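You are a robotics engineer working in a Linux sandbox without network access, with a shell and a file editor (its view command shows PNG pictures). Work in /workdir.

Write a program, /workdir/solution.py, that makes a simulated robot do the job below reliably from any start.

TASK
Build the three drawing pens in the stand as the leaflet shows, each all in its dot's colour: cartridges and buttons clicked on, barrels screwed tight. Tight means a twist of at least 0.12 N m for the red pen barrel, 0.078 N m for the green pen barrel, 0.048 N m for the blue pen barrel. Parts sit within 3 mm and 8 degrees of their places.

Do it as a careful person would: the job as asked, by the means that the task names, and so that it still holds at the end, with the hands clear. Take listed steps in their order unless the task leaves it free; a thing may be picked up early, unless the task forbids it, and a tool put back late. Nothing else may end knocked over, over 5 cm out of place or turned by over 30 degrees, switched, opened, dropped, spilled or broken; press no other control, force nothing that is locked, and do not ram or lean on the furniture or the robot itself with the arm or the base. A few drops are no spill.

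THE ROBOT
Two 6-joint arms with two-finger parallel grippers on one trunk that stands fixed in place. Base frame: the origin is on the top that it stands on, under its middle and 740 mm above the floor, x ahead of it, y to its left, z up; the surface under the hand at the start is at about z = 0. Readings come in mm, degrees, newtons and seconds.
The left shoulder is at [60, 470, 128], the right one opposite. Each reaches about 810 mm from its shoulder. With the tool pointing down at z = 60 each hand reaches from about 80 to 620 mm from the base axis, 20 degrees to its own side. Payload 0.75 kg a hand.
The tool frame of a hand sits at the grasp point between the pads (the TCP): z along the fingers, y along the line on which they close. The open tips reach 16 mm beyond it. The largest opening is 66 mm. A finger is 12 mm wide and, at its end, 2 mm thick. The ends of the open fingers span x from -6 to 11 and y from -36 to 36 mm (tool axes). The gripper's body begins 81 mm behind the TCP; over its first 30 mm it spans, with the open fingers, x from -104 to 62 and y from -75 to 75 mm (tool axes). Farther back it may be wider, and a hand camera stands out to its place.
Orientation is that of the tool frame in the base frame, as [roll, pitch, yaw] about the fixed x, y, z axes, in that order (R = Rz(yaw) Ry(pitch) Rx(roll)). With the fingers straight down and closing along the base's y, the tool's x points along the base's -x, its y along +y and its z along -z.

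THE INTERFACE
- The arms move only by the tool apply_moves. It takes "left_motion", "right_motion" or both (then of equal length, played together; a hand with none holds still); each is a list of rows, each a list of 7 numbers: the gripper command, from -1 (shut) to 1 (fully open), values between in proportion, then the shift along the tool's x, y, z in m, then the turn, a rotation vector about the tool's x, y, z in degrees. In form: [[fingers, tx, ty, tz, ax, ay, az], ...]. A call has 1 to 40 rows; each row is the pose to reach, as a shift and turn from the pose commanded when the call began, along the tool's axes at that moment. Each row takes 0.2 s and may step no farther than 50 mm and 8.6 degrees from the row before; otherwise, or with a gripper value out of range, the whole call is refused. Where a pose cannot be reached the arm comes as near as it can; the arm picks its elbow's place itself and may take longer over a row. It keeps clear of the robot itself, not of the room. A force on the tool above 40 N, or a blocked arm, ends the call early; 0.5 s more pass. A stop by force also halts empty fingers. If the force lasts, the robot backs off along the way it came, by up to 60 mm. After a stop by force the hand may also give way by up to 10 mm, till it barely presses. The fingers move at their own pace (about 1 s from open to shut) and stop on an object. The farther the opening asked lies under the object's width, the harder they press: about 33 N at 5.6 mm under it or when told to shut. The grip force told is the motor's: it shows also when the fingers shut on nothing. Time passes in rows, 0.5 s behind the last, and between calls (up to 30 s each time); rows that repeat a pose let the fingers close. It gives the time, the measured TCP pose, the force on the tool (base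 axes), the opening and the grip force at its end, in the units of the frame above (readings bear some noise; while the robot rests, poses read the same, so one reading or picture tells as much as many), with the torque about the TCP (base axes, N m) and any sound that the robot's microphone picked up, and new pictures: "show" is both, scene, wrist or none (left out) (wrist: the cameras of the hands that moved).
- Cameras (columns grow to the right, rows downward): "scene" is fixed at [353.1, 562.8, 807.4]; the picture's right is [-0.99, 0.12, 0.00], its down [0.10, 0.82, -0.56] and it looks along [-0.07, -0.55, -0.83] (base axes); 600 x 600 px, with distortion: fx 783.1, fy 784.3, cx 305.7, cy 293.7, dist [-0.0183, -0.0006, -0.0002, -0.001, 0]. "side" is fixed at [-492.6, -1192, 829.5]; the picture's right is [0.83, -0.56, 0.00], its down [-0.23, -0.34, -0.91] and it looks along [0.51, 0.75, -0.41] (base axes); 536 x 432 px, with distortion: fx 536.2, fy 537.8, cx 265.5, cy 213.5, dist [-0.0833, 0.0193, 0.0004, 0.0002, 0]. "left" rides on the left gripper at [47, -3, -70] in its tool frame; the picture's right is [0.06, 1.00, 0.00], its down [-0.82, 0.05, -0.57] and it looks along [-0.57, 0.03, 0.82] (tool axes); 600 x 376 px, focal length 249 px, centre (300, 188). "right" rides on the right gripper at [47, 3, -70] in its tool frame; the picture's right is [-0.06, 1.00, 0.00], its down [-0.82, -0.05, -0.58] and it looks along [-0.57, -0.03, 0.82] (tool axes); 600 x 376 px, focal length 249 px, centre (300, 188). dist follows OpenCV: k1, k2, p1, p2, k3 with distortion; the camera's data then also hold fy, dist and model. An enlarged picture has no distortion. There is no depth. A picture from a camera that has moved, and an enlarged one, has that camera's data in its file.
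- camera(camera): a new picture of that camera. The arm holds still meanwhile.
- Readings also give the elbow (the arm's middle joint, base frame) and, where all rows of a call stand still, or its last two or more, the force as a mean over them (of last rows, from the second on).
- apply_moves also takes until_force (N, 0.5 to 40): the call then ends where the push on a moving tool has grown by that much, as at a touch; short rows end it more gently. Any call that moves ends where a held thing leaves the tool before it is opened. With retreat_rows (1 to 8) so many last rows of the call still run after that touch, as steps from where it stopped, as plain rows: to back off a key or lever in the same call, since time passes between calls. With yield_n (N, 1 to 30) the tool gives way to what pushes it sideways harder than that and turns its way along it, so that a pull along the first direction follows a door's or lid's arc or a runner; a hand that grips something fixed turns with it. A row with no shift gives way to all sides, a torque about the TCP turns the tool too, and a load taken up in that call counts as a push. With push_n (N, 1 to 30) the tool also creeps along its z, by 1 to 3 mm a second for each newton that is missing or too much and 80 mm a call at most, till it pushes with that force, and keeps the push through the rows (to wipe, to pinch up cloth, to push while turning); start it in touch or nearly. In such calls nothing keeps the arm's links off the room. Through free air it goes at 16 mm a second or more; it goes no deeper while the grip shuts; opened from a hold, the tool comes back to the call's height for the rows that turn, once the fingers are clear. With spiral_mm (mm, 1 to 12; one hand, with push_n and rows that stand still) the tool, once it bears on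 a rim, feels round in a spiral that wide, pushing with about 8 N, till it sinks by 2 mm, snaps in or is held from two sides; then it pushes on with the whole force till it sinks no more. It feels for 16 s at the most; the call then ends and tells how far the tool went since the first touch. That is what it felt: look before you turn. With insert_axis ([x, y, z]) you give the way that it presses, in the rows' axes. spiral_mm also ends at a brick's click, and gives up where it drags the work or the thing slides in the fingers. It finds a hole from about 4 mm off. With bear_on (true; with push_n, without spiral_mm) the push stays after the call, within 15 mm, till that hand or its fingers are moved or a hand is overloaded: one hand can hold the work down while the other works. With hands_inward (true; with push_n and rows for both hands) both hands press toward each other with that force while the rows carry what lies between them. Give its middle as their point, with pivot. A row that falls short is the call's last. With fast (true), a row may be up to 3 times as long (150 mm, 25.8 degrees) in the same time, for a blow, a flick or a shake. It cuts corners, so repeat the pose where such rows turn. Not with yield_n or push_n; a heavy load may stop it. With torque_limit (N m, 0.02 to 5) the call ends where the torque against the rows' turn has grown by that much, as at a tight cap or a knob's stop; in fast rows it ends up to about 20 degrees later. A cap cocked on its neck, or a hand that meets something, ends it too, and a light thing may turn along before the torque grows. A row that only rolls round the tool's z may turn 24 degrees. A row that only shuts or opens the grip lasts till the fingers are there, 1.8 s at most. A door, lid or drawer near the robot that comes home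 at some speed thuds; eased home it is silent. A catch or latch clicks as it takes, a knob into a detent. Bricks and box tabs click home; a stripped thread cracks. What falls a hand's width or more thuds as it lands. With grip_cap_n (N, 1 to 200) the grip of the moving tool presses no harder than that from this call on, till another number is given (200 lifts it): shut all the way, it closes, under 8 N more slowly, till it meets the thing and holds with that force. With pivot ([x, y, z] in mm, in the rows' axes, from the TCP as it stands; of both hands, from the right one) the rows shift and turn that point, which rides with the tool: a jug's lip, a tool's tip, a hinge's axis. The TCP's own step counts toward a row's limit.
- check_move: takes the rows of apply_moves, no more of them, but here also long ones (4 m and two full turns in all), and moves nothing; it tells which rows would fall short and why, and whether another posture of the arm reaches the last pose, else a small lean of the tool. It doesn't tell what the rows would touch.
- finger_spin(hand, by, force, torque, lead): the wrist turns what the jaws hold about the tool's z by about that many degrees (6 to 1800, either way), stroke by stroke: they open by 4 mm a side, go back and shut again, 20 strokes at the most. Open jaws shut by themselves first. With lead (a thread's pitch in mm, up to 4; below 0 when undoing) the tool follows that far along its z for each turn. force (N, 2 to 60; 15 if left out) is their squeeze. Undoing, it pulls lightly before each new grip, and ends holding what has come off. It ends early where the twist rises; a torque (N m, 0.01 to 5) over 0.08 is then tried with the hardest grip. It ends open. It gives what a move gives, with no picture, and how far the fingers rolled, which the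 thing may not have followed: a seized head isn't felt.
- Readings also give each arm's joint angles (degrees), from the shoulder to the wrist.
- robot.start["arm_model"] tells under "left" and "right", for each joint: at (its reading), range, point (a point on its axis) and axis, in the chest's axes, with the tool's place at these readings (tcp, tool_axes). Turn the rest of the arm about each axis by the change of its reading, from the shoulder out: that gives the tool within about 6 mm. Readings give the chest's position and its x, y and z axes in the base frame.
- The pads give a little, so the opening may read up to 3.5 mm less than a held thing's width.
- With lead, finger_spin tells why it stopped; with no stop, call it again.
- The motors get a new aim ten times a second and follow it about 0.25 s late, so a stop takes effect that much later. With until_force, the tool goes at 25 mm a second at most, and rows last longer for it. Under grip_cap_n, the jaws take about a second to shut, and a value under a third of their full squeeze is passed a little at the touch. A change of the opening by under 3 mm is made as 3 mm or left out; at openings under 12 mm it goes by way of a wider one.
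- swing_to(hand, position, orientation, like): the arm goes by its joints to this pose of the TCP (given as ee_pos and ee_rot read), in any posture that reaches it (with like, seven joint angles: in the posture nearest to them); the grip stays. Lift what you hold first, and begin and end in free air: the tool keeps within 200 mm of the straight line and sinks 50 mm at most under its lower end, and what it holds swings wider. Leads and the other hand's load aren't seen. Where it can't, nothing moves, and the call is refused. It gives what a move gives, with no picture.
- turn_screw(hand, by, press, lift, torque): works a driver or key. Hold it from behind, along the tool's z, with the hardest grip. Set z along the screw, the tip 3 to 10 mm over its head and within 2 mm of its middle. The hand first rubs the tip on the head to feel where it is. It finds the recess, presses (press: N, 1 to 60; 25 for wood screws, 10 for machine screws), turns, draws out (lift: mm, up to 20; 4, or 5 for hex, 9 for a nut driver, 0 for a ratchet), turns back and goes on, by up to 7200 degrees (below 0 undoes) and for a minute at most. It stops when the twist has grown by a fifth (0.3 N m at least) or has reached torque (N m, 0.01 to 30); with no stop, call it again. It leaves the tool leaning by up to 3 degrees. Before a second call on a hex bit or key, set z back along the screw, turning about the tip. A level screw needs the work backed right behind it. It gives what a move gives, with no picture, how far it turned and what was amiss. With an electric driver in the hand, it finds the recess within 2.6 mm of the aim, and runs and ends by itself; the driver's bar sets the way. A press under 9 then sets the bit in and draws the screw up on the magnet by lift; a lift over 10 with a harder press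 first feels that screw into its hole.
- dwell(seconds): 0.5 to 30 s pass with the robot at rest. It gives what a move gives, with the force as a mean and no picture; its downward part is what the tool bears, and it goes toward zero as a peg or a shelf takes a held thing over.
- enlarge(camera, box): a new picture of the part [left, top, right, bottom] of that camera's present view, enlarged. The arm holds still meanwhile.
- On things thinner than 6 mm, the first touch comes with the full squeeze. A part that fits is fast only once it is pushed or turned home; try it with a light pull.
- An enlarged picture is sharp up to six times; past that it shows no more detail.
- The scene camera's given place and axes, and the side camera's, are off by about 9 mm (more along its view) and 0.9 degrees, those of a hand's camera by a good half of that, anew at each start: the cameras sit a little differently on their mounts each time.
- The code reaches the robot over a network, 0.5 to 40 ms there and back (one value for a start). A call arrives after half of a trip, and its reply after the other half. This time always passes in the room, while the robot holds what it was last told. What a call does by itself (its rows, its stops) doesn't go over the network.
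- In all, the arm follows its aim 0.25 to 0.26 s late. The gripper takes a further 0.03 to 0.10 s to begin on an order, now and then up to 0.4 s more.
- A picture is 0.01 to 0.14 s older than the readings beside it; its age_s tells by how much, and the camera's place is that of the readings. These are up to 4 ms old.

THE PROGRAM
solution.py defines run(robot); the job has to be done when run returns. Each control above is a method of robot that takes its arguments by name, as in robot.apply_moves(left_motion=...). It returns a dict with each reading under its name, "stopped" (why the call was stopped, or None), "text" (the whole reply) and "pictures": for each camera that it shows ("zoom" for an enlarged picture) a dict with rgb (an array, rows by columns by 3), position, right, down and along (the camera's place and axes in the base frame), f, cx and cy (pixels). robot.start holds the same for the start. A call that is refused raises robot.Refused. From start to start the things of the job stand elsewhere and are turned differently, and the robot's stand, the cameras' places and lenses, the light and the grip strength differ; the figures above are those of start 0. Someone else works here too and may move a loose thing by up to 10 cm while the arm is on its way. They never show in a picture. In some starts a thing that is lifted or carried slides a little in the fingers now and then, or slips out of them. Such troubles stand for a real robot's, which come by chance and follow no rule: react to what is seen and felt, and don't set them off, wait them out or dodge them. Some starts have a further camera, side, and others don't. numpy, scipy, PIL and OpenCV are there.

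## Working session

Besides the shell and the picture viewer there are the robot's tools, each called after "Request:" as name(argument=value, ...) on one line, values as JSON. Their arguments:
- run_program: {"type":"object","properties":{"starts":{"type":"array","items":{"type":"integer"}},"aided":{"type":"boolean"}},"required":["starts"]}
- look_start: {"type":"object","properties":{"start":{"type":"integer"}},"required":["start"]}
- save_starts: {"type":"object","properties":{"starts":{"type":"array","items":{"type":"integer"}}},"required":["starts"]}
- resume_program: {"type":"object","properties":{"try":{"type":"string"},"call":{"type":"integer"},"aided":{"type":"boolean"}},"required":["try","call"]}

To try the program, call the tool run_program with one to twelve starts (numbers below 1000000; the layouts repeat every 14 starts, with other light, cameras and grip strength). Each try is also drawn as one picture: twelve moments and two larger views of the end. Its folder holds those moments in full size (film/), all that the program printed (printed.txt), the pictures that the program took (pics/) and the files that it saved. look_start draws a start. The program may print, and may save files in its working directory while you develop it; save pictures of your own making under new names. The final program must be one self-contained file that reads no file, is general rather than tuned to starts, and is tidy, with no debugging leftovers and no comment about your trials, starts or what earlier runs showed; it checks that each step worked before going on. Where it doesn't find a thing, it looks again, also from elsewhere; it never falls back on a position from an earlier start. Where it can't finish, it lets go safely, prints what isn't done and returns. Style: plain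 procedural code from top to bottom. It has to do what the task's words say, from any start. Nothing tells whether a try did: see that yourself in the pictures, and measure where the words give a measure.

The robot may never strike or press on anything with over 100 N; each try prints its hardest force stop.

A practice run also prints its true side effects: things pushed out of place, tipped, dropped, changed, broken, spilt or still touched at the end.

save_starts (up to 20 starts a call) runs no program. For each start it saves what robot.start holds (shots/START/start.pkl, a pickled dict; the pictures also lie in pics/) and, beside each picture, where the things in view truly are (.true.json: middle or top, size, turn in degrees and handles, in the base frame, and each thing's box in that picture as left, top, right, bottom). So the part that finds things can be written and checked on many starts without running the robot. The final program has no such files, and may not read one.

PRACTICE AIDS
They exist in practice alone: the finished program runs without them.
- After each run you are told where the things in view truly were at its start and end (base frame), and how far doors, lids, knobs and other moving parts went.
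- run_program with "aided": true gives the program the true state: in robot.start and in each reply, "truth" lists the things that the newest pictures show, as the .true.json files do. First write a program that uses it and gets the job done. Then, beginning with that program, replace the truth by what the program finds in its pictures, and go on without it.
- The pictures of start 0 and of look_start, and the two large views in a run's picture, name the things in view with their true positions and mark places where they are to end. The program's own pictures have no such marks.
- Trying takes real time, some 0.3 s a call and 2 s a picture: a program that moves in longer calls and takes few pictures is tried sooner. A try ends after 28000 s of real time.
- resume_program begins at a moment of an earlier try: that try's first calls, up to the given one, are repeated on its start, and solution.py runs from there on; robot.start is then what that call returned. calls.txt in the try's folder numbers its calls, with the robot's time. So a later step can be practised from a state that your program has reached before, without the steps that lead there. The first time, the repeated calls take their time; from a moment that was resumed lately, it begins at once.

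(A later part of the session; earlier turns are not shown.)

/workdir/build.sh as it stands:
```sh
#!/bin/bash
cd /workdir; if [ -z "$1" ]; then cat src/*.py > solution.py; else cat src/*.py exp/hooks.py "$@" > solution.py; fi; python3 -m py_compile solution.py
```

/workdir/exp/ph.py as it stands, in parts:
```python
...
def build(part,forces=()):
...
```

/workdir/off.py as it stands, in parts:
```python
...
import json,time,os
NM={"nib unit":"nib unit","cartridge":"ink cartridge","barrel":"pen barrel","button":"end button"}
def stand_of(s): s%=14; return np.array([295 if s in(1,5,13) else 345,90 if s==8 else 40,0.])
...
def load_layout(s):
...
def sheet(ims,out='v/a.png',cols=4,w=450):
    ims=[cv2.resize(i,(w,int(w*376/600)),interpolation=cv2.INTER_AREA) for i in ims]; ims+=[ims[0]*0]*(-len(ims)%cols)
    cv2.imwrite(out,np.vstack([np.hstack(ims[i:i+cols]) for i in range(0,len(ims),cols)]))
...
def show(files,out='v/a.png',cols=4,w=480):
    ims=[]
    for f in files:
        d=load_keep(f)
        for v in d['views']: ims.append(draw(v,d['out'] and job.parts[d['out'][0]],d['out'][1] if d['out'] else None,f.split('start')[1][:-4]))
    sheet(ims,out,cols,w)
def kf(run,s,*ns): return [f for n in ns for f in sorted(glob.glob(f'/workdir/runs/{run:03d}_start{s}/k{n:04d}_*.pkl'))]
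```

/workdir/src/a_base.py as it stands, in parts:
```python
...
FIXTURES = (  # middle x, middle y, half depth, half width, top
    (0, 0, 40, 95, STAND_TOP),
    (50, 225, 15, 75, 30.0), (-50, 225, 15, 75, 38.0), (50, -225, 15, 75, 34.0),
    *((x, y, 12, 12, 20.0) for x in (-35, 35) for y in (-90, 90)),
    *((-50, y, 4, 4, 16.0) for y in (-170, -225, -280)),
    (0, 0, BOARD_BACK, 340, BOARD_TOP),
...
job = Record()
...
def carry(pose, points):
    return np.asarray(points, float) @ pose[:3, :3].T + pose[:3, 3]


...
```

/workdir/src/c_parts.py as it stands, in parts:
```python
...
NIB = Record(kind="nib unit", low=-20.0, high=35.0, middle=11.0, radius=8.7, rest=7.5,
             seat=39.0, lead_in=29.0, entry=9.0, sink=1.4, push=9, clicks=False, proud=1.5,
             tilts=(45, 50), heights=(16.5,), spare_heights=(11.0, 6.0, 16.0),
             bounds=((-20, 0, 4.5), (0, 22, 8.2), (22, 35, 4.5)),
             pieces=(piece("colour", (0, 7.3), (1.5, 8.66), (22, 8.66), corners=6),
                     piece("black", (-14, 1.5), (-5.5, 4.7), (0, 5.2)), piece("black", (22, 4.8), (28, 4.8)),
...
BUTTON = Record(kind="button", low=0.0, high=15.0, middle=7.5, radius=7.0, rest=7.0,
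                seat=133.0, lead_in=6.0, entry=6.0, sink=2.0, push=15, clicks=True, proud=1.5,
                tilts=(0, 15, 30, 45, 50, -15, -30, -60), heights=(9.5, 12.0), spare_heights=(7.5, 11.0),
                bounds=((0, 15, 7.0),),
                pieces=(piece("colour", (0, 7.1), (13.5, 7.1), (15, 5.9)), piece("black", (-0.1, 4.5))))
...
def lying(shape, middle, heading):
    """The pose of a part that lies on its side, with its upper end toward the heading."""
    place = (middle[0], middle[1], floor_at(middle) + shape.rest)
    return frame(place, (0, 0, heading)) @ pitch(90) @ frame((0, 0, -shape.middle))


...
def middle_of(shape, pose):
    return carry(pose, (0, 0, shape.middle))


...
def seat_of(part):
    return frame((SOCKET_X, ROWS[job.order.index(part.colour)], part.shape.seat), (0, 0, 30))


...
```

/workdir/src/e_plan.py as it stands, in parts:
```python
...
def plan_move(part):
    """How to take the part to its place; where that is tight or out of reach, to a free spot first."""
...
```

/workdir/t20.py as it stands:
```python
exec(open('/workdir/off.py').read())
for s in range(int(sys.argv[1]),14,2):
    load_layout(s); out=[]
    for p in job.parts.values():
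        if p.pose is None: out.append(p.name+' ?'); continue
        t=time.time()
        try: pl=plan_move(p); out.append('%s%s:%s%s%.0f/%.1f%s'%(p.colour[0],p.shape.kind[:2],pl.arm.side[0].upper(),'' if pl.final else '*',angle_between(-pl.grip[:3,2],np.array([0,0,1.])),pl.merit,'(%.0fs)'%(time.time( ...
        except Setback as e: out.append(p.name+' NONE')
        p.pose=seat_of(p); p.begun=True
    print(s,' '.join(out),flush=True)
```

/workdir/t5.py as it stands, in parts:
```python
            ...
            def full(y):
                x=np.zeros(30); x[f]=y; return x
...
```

```bash
cd /workdir
cat > t21.py <<'E'
exec(open('/workdir/off.py').read())
ims=[]
def plot(part):
    c=middle_of(part.shape,part.pose); im=np.full((376,600,3),255,np.uint8); k=4
    P=lambda p:np.c_[300-(np.atleast_2d(p)[:,1]-c[1])*k,188-(np.atleast_2d(p)[:,0]-c[0])*k].astype(np.int32)
    for x,y,dx,dy,top in FIXTURES[::-1]:
        cv2.fillConvexPoly(im,P([(x-dx,y-dy),(x+dx,y-dy),(x+dx,y+dy),(x-dx,y+dy)]),(int(250-top*3),)*3)
    for p in job.parts.values():
        if p.pose is not None:
            for b in p.shape.pieces: cv2.fillConvexPoly(im,cv2.convexHull(P(carry(p.pose,b.points))),{'red':(0,0,255),'green':(0,160,0),'blue':(255,0,0)}[p.colour] if b.skin=='colour' else (0,0,0))
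    cv2.putText(im,'%d %s %s'%(s,part.name,np.round(c)),(4,370),0,.6,(0,0,0),2); return im
for s,n in [(0,('green','button')),(5,('blue','nib unit')),(4,('green','nib unit')),(7,('red','nib unit')),(10,('red','nib unit')),(8,('blue','button')),(6,('green','nib unit')),(9,('green','nib unit')),(6,('red','button'))]:
    load_layout(s); d=pickle.load(open(f'runs/028_start{s}/state_found.pkl','rb'))
    for k,p in job.parts.items():
        if p.shape is NIB or (s==8 and k==n): p.pose=d['parts'][k].pose
    if s==8: job.parts[n].pose=lying(BUTTON,(20,-354),-90)
    ims.append(plot(job.parts[n]))
    if n[1]=='button':
        for p in job.parts.values():
            if p.shape is not BUTTON: p.pose=seat_of(p)
    try: pl=plan_move(job.parts[n]); print(s,n,pl.arm.side,pl.final,pl.merit)
    except Setback as e: print(s,e)
sheet(ims,cols=3,w=450)
E
python3 t21.py
```

```text
0 no hand gets at the green button
5 no hand gets at the blue nib unit
4 no hand gets at the green nib unit
7 no hand gets at the red nib unit
10 no hand gets at the red nib unit
8 ('blue', 'button') right True -1.746289563221738
6 ('green', 'nib unit') left False -1.7612869342359665
9 ('green', 'nib unit') left False -6.378232299246188
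6 ('red', 'button') right True -3.8853135400297085
```

View /workdir/v/a.png

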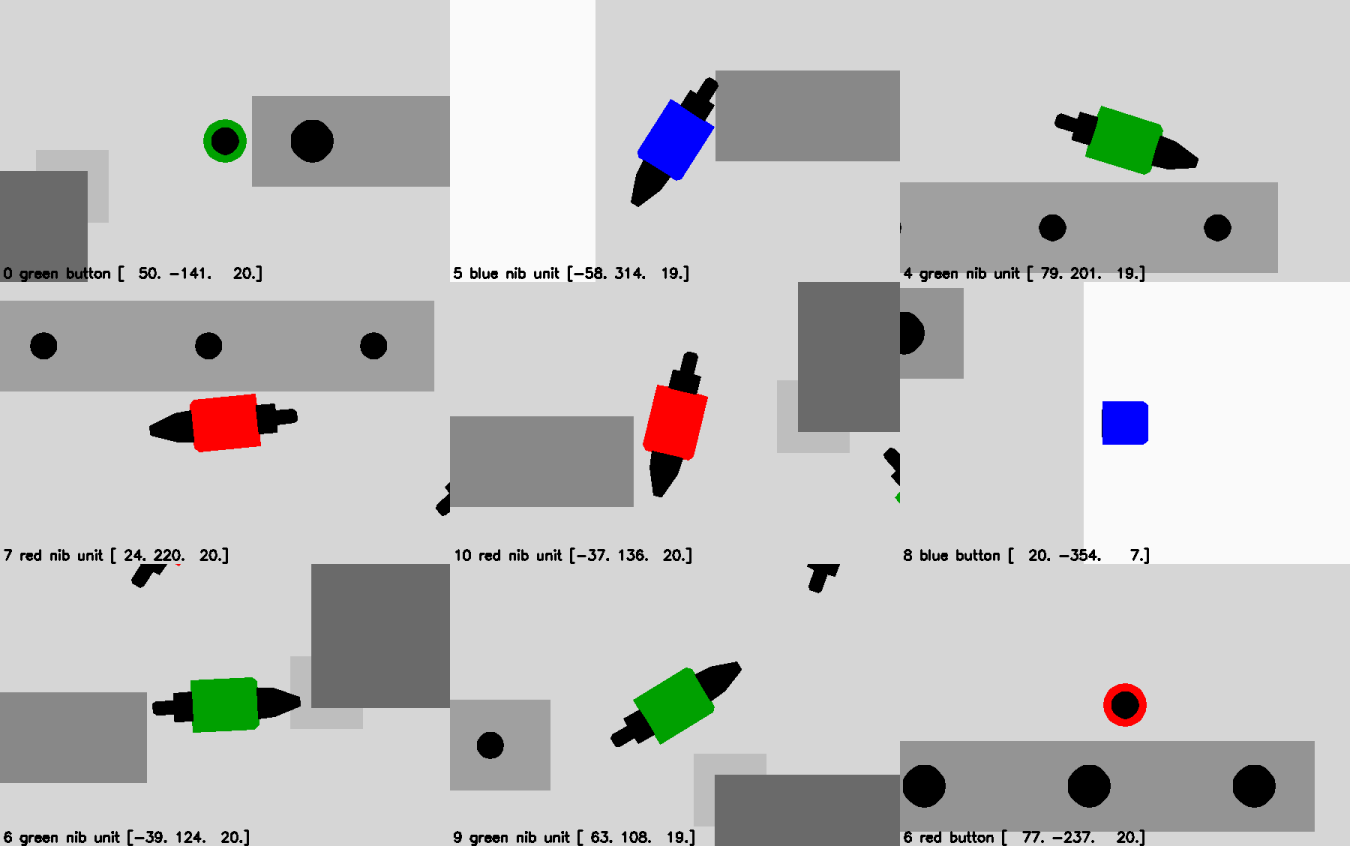

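Request:
run_program(starts=[3,1], aided=true)

```text
start 3: the program crashed; ended at 838 s after 502 calls; force stops 0; side effects: none; picture: runs/029_start3/film.png
truly, at the start (base frame, mm): red nib unit middle [416.0, 100.0, 20.0], turned 135.0 degrees; green nib unit middle [339.0, 174.0, 20.0], turned 11.0 degrees; blue nib unit middle [222.0, 320.0, 20.0], turned 57.0 degrees; red ink cartridge middle [395.0, 210.0, 40.0], turned -90.0 degrees; red pen barrel middle [395.0, -130.0, 55.0], turned -90.0 degrees; red end button middle [413.0, -286.0, 20.0], turned 52.0 degrees; green ink cartridge middle [395.0, 320.0, 40.0], turned -90.0 degrees; green pen barrel middle [395.0, -185.0, 55.0], turned -90.0 degrees; green end button middle [337.0, -171.0, 20.0], turned -13.0 degrees; blue ink cartridge middle [395.0, 265.0, 40.0], turned -90.0 degrees; blue pen barrel middle [395.0, -240.0, 55.0], turned -90.0 degrees; blue end button middle [237.0, -260.0, 20.0], turned -31.0 degrees
truly, at the end (base frame, mm): red nib unit middle [353.0, 100.0, 47.0], turned 27.0 degrees; green nib unit middle [353.0, 40.0, 47.0], turned 30.0 degrees; blue nib unit middle [353.0, -20.0, 47.0], turned -30.0 degrees; red ink cartridge middle [353.0, 100.0, 91.0], turned -114.0 degrees; red pen barrel middle [353.0, 100.0, 100.0], turned -143.0 degrees; red end button middle [413.0, -286.0, 20.0], turned 52.0 degrees; green ink cartridge middle [353.0, 40.0, 91.0], turned -119.0 degrees; green pen barrel middle [395.0, -185.0, 55.0], turned -90.0 degrees; green end button middle [337.0, -171.0, 20.0], turned -13.0 degrees; blue ink cartridge middle [353.0, -20.0, 91.0], turned 118.0 degrees; blue pen barrel middle [395.0, -240.0, 55.0], turned -90.0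 degrees; blue end button middle [237.0, -260.0, 20.0], turned -31.0 degrees; pen stand middle [345.0, 40.0, 30.0], turned -90.0 degrees; pen parts board middle [345.0, 40.0, 19.0], turned -90.0 degrees; drawing pen set leaflet middle [619.0, 15.0, 133.0], turned -90.0 degrees
Traceback (most recent call last):
  File "solution.py", line 1713, in run
    def run(robot): _run(_Rec(robot))
                    ~~~~^^^^^^^^^^^^^
  File "solution.py", line 1633, in run
    attempt(finish, part)
    ~~~~~~~^^^^^^^^^^^^^^
  File "solution.py", line 1594, in attempt
    step(*arguments)
    ~~~~^^^^^^^^^^^^
  File "solution.py", line 1680, in g
    try: r=f(*a,**k)
           ~^^^^^^^^
  File "solution.py", line 1617, in finish
    screw_tight(part)
    ~~~~~~~~~~~^^^^^^
  File "solution.py", line 1558, in screw_tight
    peaks += [peak] * (peak > 0.045)
             ~~~~~~~^~~~~~~~~~~~~~~~
TypeError: can't multiply sequence by non-int of type 'numpy.bool'

start 1: the program crashed; ended at 2326 s after 993 calls; force stops 0; side effects: none; picture: runs/029_start1/film.png
truly, at the start (base frame, mm): red nib unit middle [389.0, 254.0, 20.0], turned -163.0 degrees; green nib unit middle [424.0, 36.0, 20.0], turned -122.0 degrees; blue nib unit middle [337.0, 396.0, 8.0], turned -124.0 degrees; red ink cartridge middle [345.0, 210.0, 40.0], turned -90.0 degrees; red pen barrel middle [345.0, -130.0, 55.0], turned -90.0 degrees; red end button middle [387.0, -243.0, 20.0], turned 93.0 degrees; green ink cartridge middle [345.0, 320.0, 40.0], turned -90.0 degrees; green pen barrel middle [345.0, -185.0, 55.0], turned -90.0 degrees; green end button middle [366.0, -34.0, 20.0], turned 45.0 degrees; blue ink cartridge middle [345.0, 265.0, 40.0], turned -90.0 degrees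; blue pen barrel middle [345.0, -240.0, 55.0], turned -90.0 degrees; blue end button middle [205.0, -112.0, 20.0], turned 12.0 degrees
truly, at the end (base frame, mm): red nib unit middle [201.0, 91.0, 20.0], turned 39.0 degrees; green nib unit middle [303.0, 40.0, 47.0], turned 27.0 degrees; blue nib unit middle [337.0, 396.0, 8.0], turned -124.0 degrees; red ink cartridge middle [345.0, 210.0, 40.0], turned -90.0 degrees; red pen barrel middle [345.0, -130.0, 55.0], turned -90.0 degrees; red end button middle [387.0, -243.0, 20.0], turned 94.0 degrees; green ink cartridge middle [303.0, 40.0, 91.0], turned -123.0 degrees; green pen barrel middle [303.0, 40.0, 100.0], turned 98.0 degrees; green end button middle [366.0, -34.0, 20.0], turned 45.0 degrees; blue ink cartridge middle [345.0, 265.0, 40.0], turned -90.0 degrees; blue pen barrel middle [345.0, -240.0, 55.0], turned -90.0 degrees; blue end button middle [205.0, -112.0, 20.0], turned 12.0 degrees; pen stand middle [295.0, 40.0, 30.0], turned -90.0 degrees; pen parts board middle [295.0, 40.0, 19.0], turned -90.0 degrees; drawing pen set leaflet middle [560.0, 40.0, 133.0], turned -90.0 degrees
the red nib unit does not stay where it was seen
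the green nib unit does not stay where it was seen
the blue nib unit does not stay where it was seen
the red nib unit does not stay where it was seen
the green nib unit does not stay where it was seen
the blue nib unit does not stay where it was seen
the red nib unit does not stay where it was seen
the green nib unit does not stay where it was seen
the blue nib unit does not stay where it was seen
the red nib unit does not stay where it was seen
the green nib unit does not stay where it was seen
the blue nib unit does not stay where it was seen
the red nib unit does not stay where it was seen
the blue nib unit does not stay where it was seen
Traceback (most recent call last):
  File "solution.py", line 1713, in run
    def run(robot): _run(_Rec(robot))
                    ~~~~^^^^^^^^^^^^^
  File "solution.py", line 1633, in run
    attempt(finish, part)
    ~~~~~~~^^^^^^^^^^^^^^
  File "solution.py", line 1594, in attempt
    step(*arguments)
    ~~~~^^^^^^^^^^^^
  File "solution.py", line 1680, in g
    try: r=f(*a,**k)
           ~^^^^^^^^
  File "solution.py", line 1617, in finish
    screw_tight(part)
    ~~~~~~~~~~~^^^^^^
  File "solution.py", line 1558, in screw_tight
    peaks += [peak] * (peak > 0.045)
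             ~~~~~~~^~~~~~~~~~~~~~~~
TypeError: can't multiply sequence by non-int of type 'numpy.bool'
```

```bash
cd /workdir && grep -v "rest " runs/029_start3/log.txt | cut -c1-190 | head -130
```

```text
[30 t92] left 7 [-0.48 -0.06  0.03  5.53 -0.39  4.11  2.48 12.06  0.06  0.34 -0.01 -1.11  2.22  1.97 -0.95 -0.62 -0.15  0.48]
[52 t173] right 7 [-0.25 -0.99 -0.13  2.35 -1.16 -4.3  -1.35 15.85  0.02 -0.09  0.83 -0.57  1.84 -0.41  5.46  0.29  0.21  0.59]
[82 t246] searched, missing []
[82 t246] BEGIN red nib unit
[82 t246] plan red nib unit left DETOUR merit -1.7 tilt 90 q [-65.  20. 103.  -6.  58.  69.] cpu 0.5
[92 t263] picked 15.8
[98 t273] put down [-111.57   57.07   19.5 ]
[98 t273] plan red nib unit left final merit -1.6 tilt 45 q [-68.  32.  88.  40.  76.  58.] cpu 0.0
[107 t289] picked 15.8
[111 t306]   post [-0.12  0.96 -0.26] dist 240 cpu 0.3
[114 t306]   hand red nib unit o [ 5.4 61.7 83.5] mid [ 5.6 61.7 94.5] ax [ 0.9 -0.4] head -26 sc 103 sh [0.78 0.87] shift [ 0.3 -0.4  0.1  0.1] cut [ 1.  -0.4  1.9 -0.2 -0.6  0.4] open 15.8
[120 t312]   peck IN n 6 [-0.3  0.4  2.1] [ 0.3 -0.8]
[124 t316]   press False n 4 [-0.   0.   1.1] [-0.6 -0.6]
[130 t320]   pen red nib unit o [ 8.3 59.9 39.1] mid [ 8.2 60.  50.1] ax [-0.5  0.6] head 131 sc 99 sh [0.7  0.89] shift [ 0.5 -0.1  0.   0. ] [1.0, 0.3]
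[130 t320]   inspect 0.1
[130 t320] DONE red nib unit
[130 t320] BEGIN green nib unit
[130 t320] plan green nib unit left DETOUR merit -1.9 tilt 75 q [-74.  31.  84.   9.  72.  55.] cpu 0.5
[139 t338] picked 15.8
[146 t347] put down [-111.57    7.07   19.5 ]
[146 t347] plan green nib unit left final merit -1.6 tilt 45 q [-70.  42.  68.  38.  84.  63.] cpu 0.0
[158 t365] picked 15.8
[162 t384]   post [-0.61  0.75 -0.26] dist 191 cpu 0.5
[165 t385]   hand green nib unit o [ 6.9  2.2 82.7] mid [ 7.   2.1 93.7] ax [ 0.9 -0.3] head -16 sc 95 sh [0.76 0.75] shift [-0.  -0.1  0.1  0. ] cut [ 0.9 -0.3 -0.4 -0.3 -0.8 -0.6] open 15.
[173 t392]   peck IN n 8 [-0.2  0.2  2.1] [ 0.8 -0.4]
[177 t396]   press False n 4 [ 0.3  0.  -0.4] [-0.5 -0.5]
[183 t400]   pen green nib unit o [ 7.8  0.5 38.8] mid [ 8.   0.3 49.8] ax [ 1.1 -1.1] head -45 sc 50 sh [0.61 0.66] shift [-0.  -0.1  0.1 -0. ] [0.3, 0.3]
[183 t400]   inspect -0.2
[183 t400] DONE green nib unit
[183 t400] BEGIN blue nib unit
[183 t400] plan blue nib unit left final merit -1.8 tilt 45 q [-67.  27.  96.  51.  32.  94.] cpu 0.0
[195 t425] picked 15.8
[199 t445]   post [-0.46  0.84 -0.29] dist 189 cpu 0.6
[202 t446]   hand blue nib unit o [  7.6 -58.8  84.4] mid [  7.9 -59.   95.4] ax [ 1.4 -0.6] head -24 sc 135 sh [0.8  0.83] shift [-0.1 -0.2  0.1 -0. ] [ 1.1  0.   1.2  0.1 -1.3  0.5] open 1
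[208 t452]   peck IN n 6 [ 0.2 -0.   2.6] [-0.8 -1.5]
[212 t455]   press False n 4 [ 0.3 -0.7  0.3] [-0.5  0.2]
[218 t460]   pen blue nib unit o [  8.2 -60.6  39.2] mid [  8.2 -60.5  50.2] ax [-0.1  0.2] head 114 sc 101 sh [0.74 0.84] shift [-0.1 -0.2  0.1  0. ] [1.0, 0.3]
[218 t460]   inspect 0.2
[218 t460] DONE blue nib unit
[218 t460] BEGIN red cartridge
[218 t460] plan red cartridge left final merit -0.0 tilt 0 q [-49.  24.  78.  -6.  78.   5.] cpu 0.2
[237 t488] picked 7.1
[240 t498]   post [-0.12  0.96 -0.26] dist 239 cpu 0.3
[245 t499]   pen red nib unit o [ 8.1 59.7 39.1] mid [ 8.2 59.9 50.1] ax [0.2 0.9] head 76 sc 96 sh [0.72 0.85] shift [ 0.   0.   0.1 -0. ] [0.3, 0.3]
[245 t499]   hand red cartridge o [ 9.5 57.  94.8] mid [  9.1  57.6 122.8] ax [-0.9  1.2] head 126 sc 65 sh [0.55 0.85] shift [-0. -0. -0.  0.] cut [ 2.4 -0.1  2.5  0.1 -1.3  0. ] open 7.1
[251 t505]   peck IN n 6 [ 0.3 -0.2  5.2] [ 0.4 -0.4]
   [254 t508 apply_moves]  ['heard: snap']
[254 t508]   press True n 3 [-0.  -0.2  0. ] [ 0.1 -0.1]
[260 t512]   pen red cartridge o [ 8.2 60.2 67. ] mid [ 8.1 59.9 95. ] ax [-0.1 -0.6] head -101 sc 168 sh [0.86 0.97] shift [ 0.   0.   0.1 -0. ] [0.3, 0.3]
[260 t512]   inspect 0.0
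[260 t512] DONE red cartridge
[260 t512] BEGIN green cartridge
[260 t512] plan green cartridge left final merit -0.0 tilt 0 q [-54.  35.  60.  -6.  85.   1.] cpu 0.2
[270 t531] picked 7.3
[273 t544]   post [-0.07  0.96 -0.26] dist 242 cpu 0.5
[278 t544]   pen green nib unit o [ 8.3  0.2 39.1] mid [ 8.2  0.1 50.1] ax [-0.5 -0.5] head -134 sc 65 sh [0.63 0.78] shift [ 0.1  0.1  0.1 -0. ] [0.3, 0.3]
[278 t544]   hand green cartridge o [ 7.  -0.2 87.2] mid [  6.9  -0.3 115.2] ax [-0.2 -0.3] head -132 sc 48 sh [0.61 0.72] shift [0. 0. 0. 0.] cut [-0.9 -0.1  1.5  0.1 -0.4 -0. ] open 7.1
[290 t554]   peck rim n 12 [ 0.9 -0.5  5.9] [-0.6 -0.9]
[300 t562]   peck IN n 10 [-0.1  0.7  4.9] [ 0.6 -0.6]
   [302 t564 apply_moves]  ['heard: snap']
[302 t564]   press True n 2 [0.1 0.4 0. ] [ 0.3 -0.1]
[308 t568]   pen green cartridge o [ 8.1  0.1 67. ] mid [ 7.9  0.  95. ] ax [-0.3 -0.1] head -159 sc 149 sh [0.89 0.89] shift [ 0.1  0.1  0.1 -0. ] [0.3, 0.3]
[308 t568]   inspect 0.0
[308 t568] DONE green cartridge
[308 t568] BEGIN blue cartridge
[308 t568] plan blue cartridge left final merit -0.5 tilt 15 q [-62.  38.  57.   7.  77. 121.] cpu 0.2
[317 t586] picked 7.1
[320 t601]   post [-0.57  0.78 -0.26] dist 192 cpu 0.7
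[325 t602]   pen blue nib unit o [  8.  -60.8  38.8] mid [  7.7 -60.2  49.8] ax [-1.6  3.3] head 115 sc 36 sh [0.41 0.71] shift [ 0.2  0.1 -0.2 -0. ] [0.3, 0.3]
[325 t602]   hand blue cartridge o [  6.9 -57.6  89.1] mid [  7.  -58.2 117.1] ax [ 0.1 -1.2] head -86 sc 70 sh [0.75 0.82] shift [-0. -0.  0.  0.] cut [-0.3 -0.2  1.5 -0.3 -0.1 -0. ] open 7
[337 t612]   peck rim n 12 [ 0.5 -0.7  7.3] [-0.7 -0.7]
[343 t616]   peck rim n 6 [ 0.9 -0.7  5.5] [-0.2 -0.6]
[349 t618]   pen blue nib unit o [  7.8 -60.9  38.7] mid [  7.5 -60.2  49.7] ax [-1.3  3.2] head 112 sc 41 sh [0.47 0.72] shift [ 0.1  0.1 -0.1 -0. ] [0.3, 0.3]
[349 t618]   hand blue cartridge o [  6.2 -58.5  89.3] mid [  6.2 -58.7 117.3] ax [ 0.  -0.3] head -82 sc 70 sh [0.72 0.83] shift [-0. -0.  0.  0.] cut [-0.1  0.4 -0.2 -0.   0.1 -0. ] open 7
[359 t626]   peck rim n 10 [ 0.8 -0.3  7.7] [-0.1 -0.4]
[363 t630]   peck rim n 4 [ 1.3 -1.2  7.3] [-0.2 -0.1]
[369 t632]   pen blue nib unit o [  7.7 -60.6  38.8] mid [  7.5 -60.   49.7] ax [-1.2  3. ] head 111 sc 48 sh [0.51 0.75] shift [ 0.1  0.1 -0.2  0. ] [0.3, 0.3]
[369 t632]   hand blue cartridge o [  6.6 -58.7  91.7] mid [  6.5 -58.8 119.7] ax [-0.  -0.1] head -95 sc 72 sh [0.56 0.89] shift [-0. -0.  0.  0.] cut [ 0.  -0.3  0.  -0.2 -0.1 -0. ] open 7
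[376 t638]   peck rim n 7 [ 1.5 -1.6  6.7] [-0.3 -0.2]
[379 t641]   peck rim n 3 [ 1.3 -1.   5.7] [-0.1 -0.4]
[381 t648]   post [ 0.11  0.95 -0.29] dist 239 cpu 0.6
[386 t649]   pen blue nib unit o [  7.9 -60.8  39. ] mid [  8.  -60.4  50. ] ax [0.6 2.1] head 75 sc 37 sh [0.46 0.69] shift [ 0.   0.1 -0.1  0.1] [0.3, 0.3]
[386 t649]   hand blue cartridge o [  6.8 -59.2  93.3] mid [  6.1 -59.  121.3] ax [-1.5  0.5] head 162 sc 65 sh [0.55 0.95] shift [-0.  -0.1  0.  -0. ] cut [ 0.3 -0.1 -0.1 -0.1  1.2 -0. ] op
[393 t655]   peck IN n 7 [ 0.4 -1.   5. ] [ 0.2 -0.3]
   [396 t658 apply_moves]  ['heard: snap']
[396 t658]   press True n 3 [-0.3 -0.2 -0.2] [-0.2 -0.2]
[402 t662]   pen blue cartridge o [  8.1 -59.9  66.9] mid [  8.  -59.8  94.9] ax [-0.1  0.4] head 109 sc 129 sh [0.64 0.97] shift [ 0.1 -0.   0.1 -0. ] [0.3, 0.3]
[402 t662]   inspect -0.1
[402 t662] DONE blue cartridge
[402 t662] BEGIN red barrel
[402 t662] plan red barrel right final merit -1.6 tilt 45 q [ 58.  34.  73.  25.  36. 144.] cpu 0.2
[420 t690] picked 13.3
[423 t700]   post [ 0.08 -0.97 -0.24] dist 151 cpu 0.8
[428 t701]   pen red cartridge o [ 8.3 60.  67.2] mid [ 8.3 59.9 95.2] ax [ 0.  -0.3] head -84 sc 105 sh [0.69 0.89] shift [-0.1 -0.1  0.  -0. ] [0.3, 0.3]
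[428 t701]   hand red barrel o [  7.4  60.6 129.4] mid [  7.5  60.9 167.4] ax [0.1 0.4] head 77 sc 130 sh [0.72 0.79] shift [-0.   0.   0.1 -0. ] cut [ 0.   0.2 -0.1 -0.1 -0.3  0. ] open 13.
[439 t710]   peck IN n 11 [ 1.7 -1.4 46.6] [-2.   1.9]
[443 t716]   press False n 4 [0.8 1.5 4. ] [-0.3 -0.3]
[449 t720]   pen red barrel o [ 8.2 60.8 64.8] mid [  8.1  60.5 102.8] ax [-0.2 -0.6] head -110 sc 165 sh [0.63 0.89] shift [ 0.   0.1 -0.1 -0. ] [0.3, 0.3]
[449 t720]   inspect 3.8
[456 t742]   pen red barrel o [ 8.3 59.8 65.4] mid [  8.2  59.8 103.4] ax [-0.1  0. ] head 160 sc 83 sh [0.8] shift [ 0.  -0.1] [0.2]
[460 t746]   grip left 12.9 [  7.89  60.44 123.65]
[462 t760]     roll 294 q6 139.3 lag 0.71 Mz -0.01 open 12.9 [  8.3   60.03 122.87]
[467 t766]   pen red barrel o [ 8.2 59.7 64.2] mid [  8.1  59.8 102.2] ax [-0.1  0.1] head 135 sc 83 sh [0.81] shift [ 0. -0.] [0.2]
[471 t770]   grip left 12.7 [  8.19  59.71 126.19]
[473 t784]     roll 294 q6 139.5 lag 0.52 Mz 0.00 open 12.7 [  8.4   60.32 125.11]
[478 t790]   pen red barrel o [ 8.1 59.7 63.1] mid [  8.1  59.8 101.1] ax [-0.   0.2] head 100 sc 83 sh [0.81] shift [ 0. -0.] [0.2]
[481 t794]   grip left 13.0 [  8.07  60.61 123.43]
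[483 t809]     roll 294 q6 139.5 lag 0.53 Mz 0.05 open 12.9 [  8.64  60.23 122.48]
[488 t815]   pen red barrel o [ 8.1 59.7 62.3] mid [  8.   59.7 100.3] ax [-0.1  0.1] head 144 sc 61 sh [0.73] shift [-0. -0.] [0.2]
[491 t819]   grip left 13.0 [  7.29  61.59 123.57]
   [492 t829 apply_moves] stopped in row 35 (left hand): the torque grew by the amount asked; the commanded pose is now the measured one []
[492 t829]     roll 294 q6 47.2 lag 0.00 Mz 0.06 open 12.7 [  8.38  60.76 122.8 ]
[494 t830]     roll 2 q6 48.7 lag 0.96 Mz 0.13 open 12.7 [  8.28  60.87 122.48]
[495 t831]     roll 2 q6 50.9 lag 1.26 Mz 0.10 open 12.7 [  8.37  60.66 122.48]
[496 t832]     roll 2 q6 53.3 lag 1.45 Mz 0.09 open 12.7 [  8.46  60.46 122.38]
[497 t833]     roll 2 q6 55.9 lag 1.28 Mz 0.10 open 12.7 [  8.45  60.25 122.29]
[498 t834]     roll 2 q6 58.2 lag 1.51 Mz 0.12 open 12.7 [  8.16  60.26 122.28]
[499 t835]     roll 2 q6 60.6 lag 1.57 Mz 0.11 open 12.7 [  8.15  60.26 122.36]
[500 t836]     roll 2 q6 62.9 lag 1.81 Mz 0.19 open 12.7 [  7.86  60.36 122.37]
[500 t836]   tighten 0.212 wanted 0.181
```

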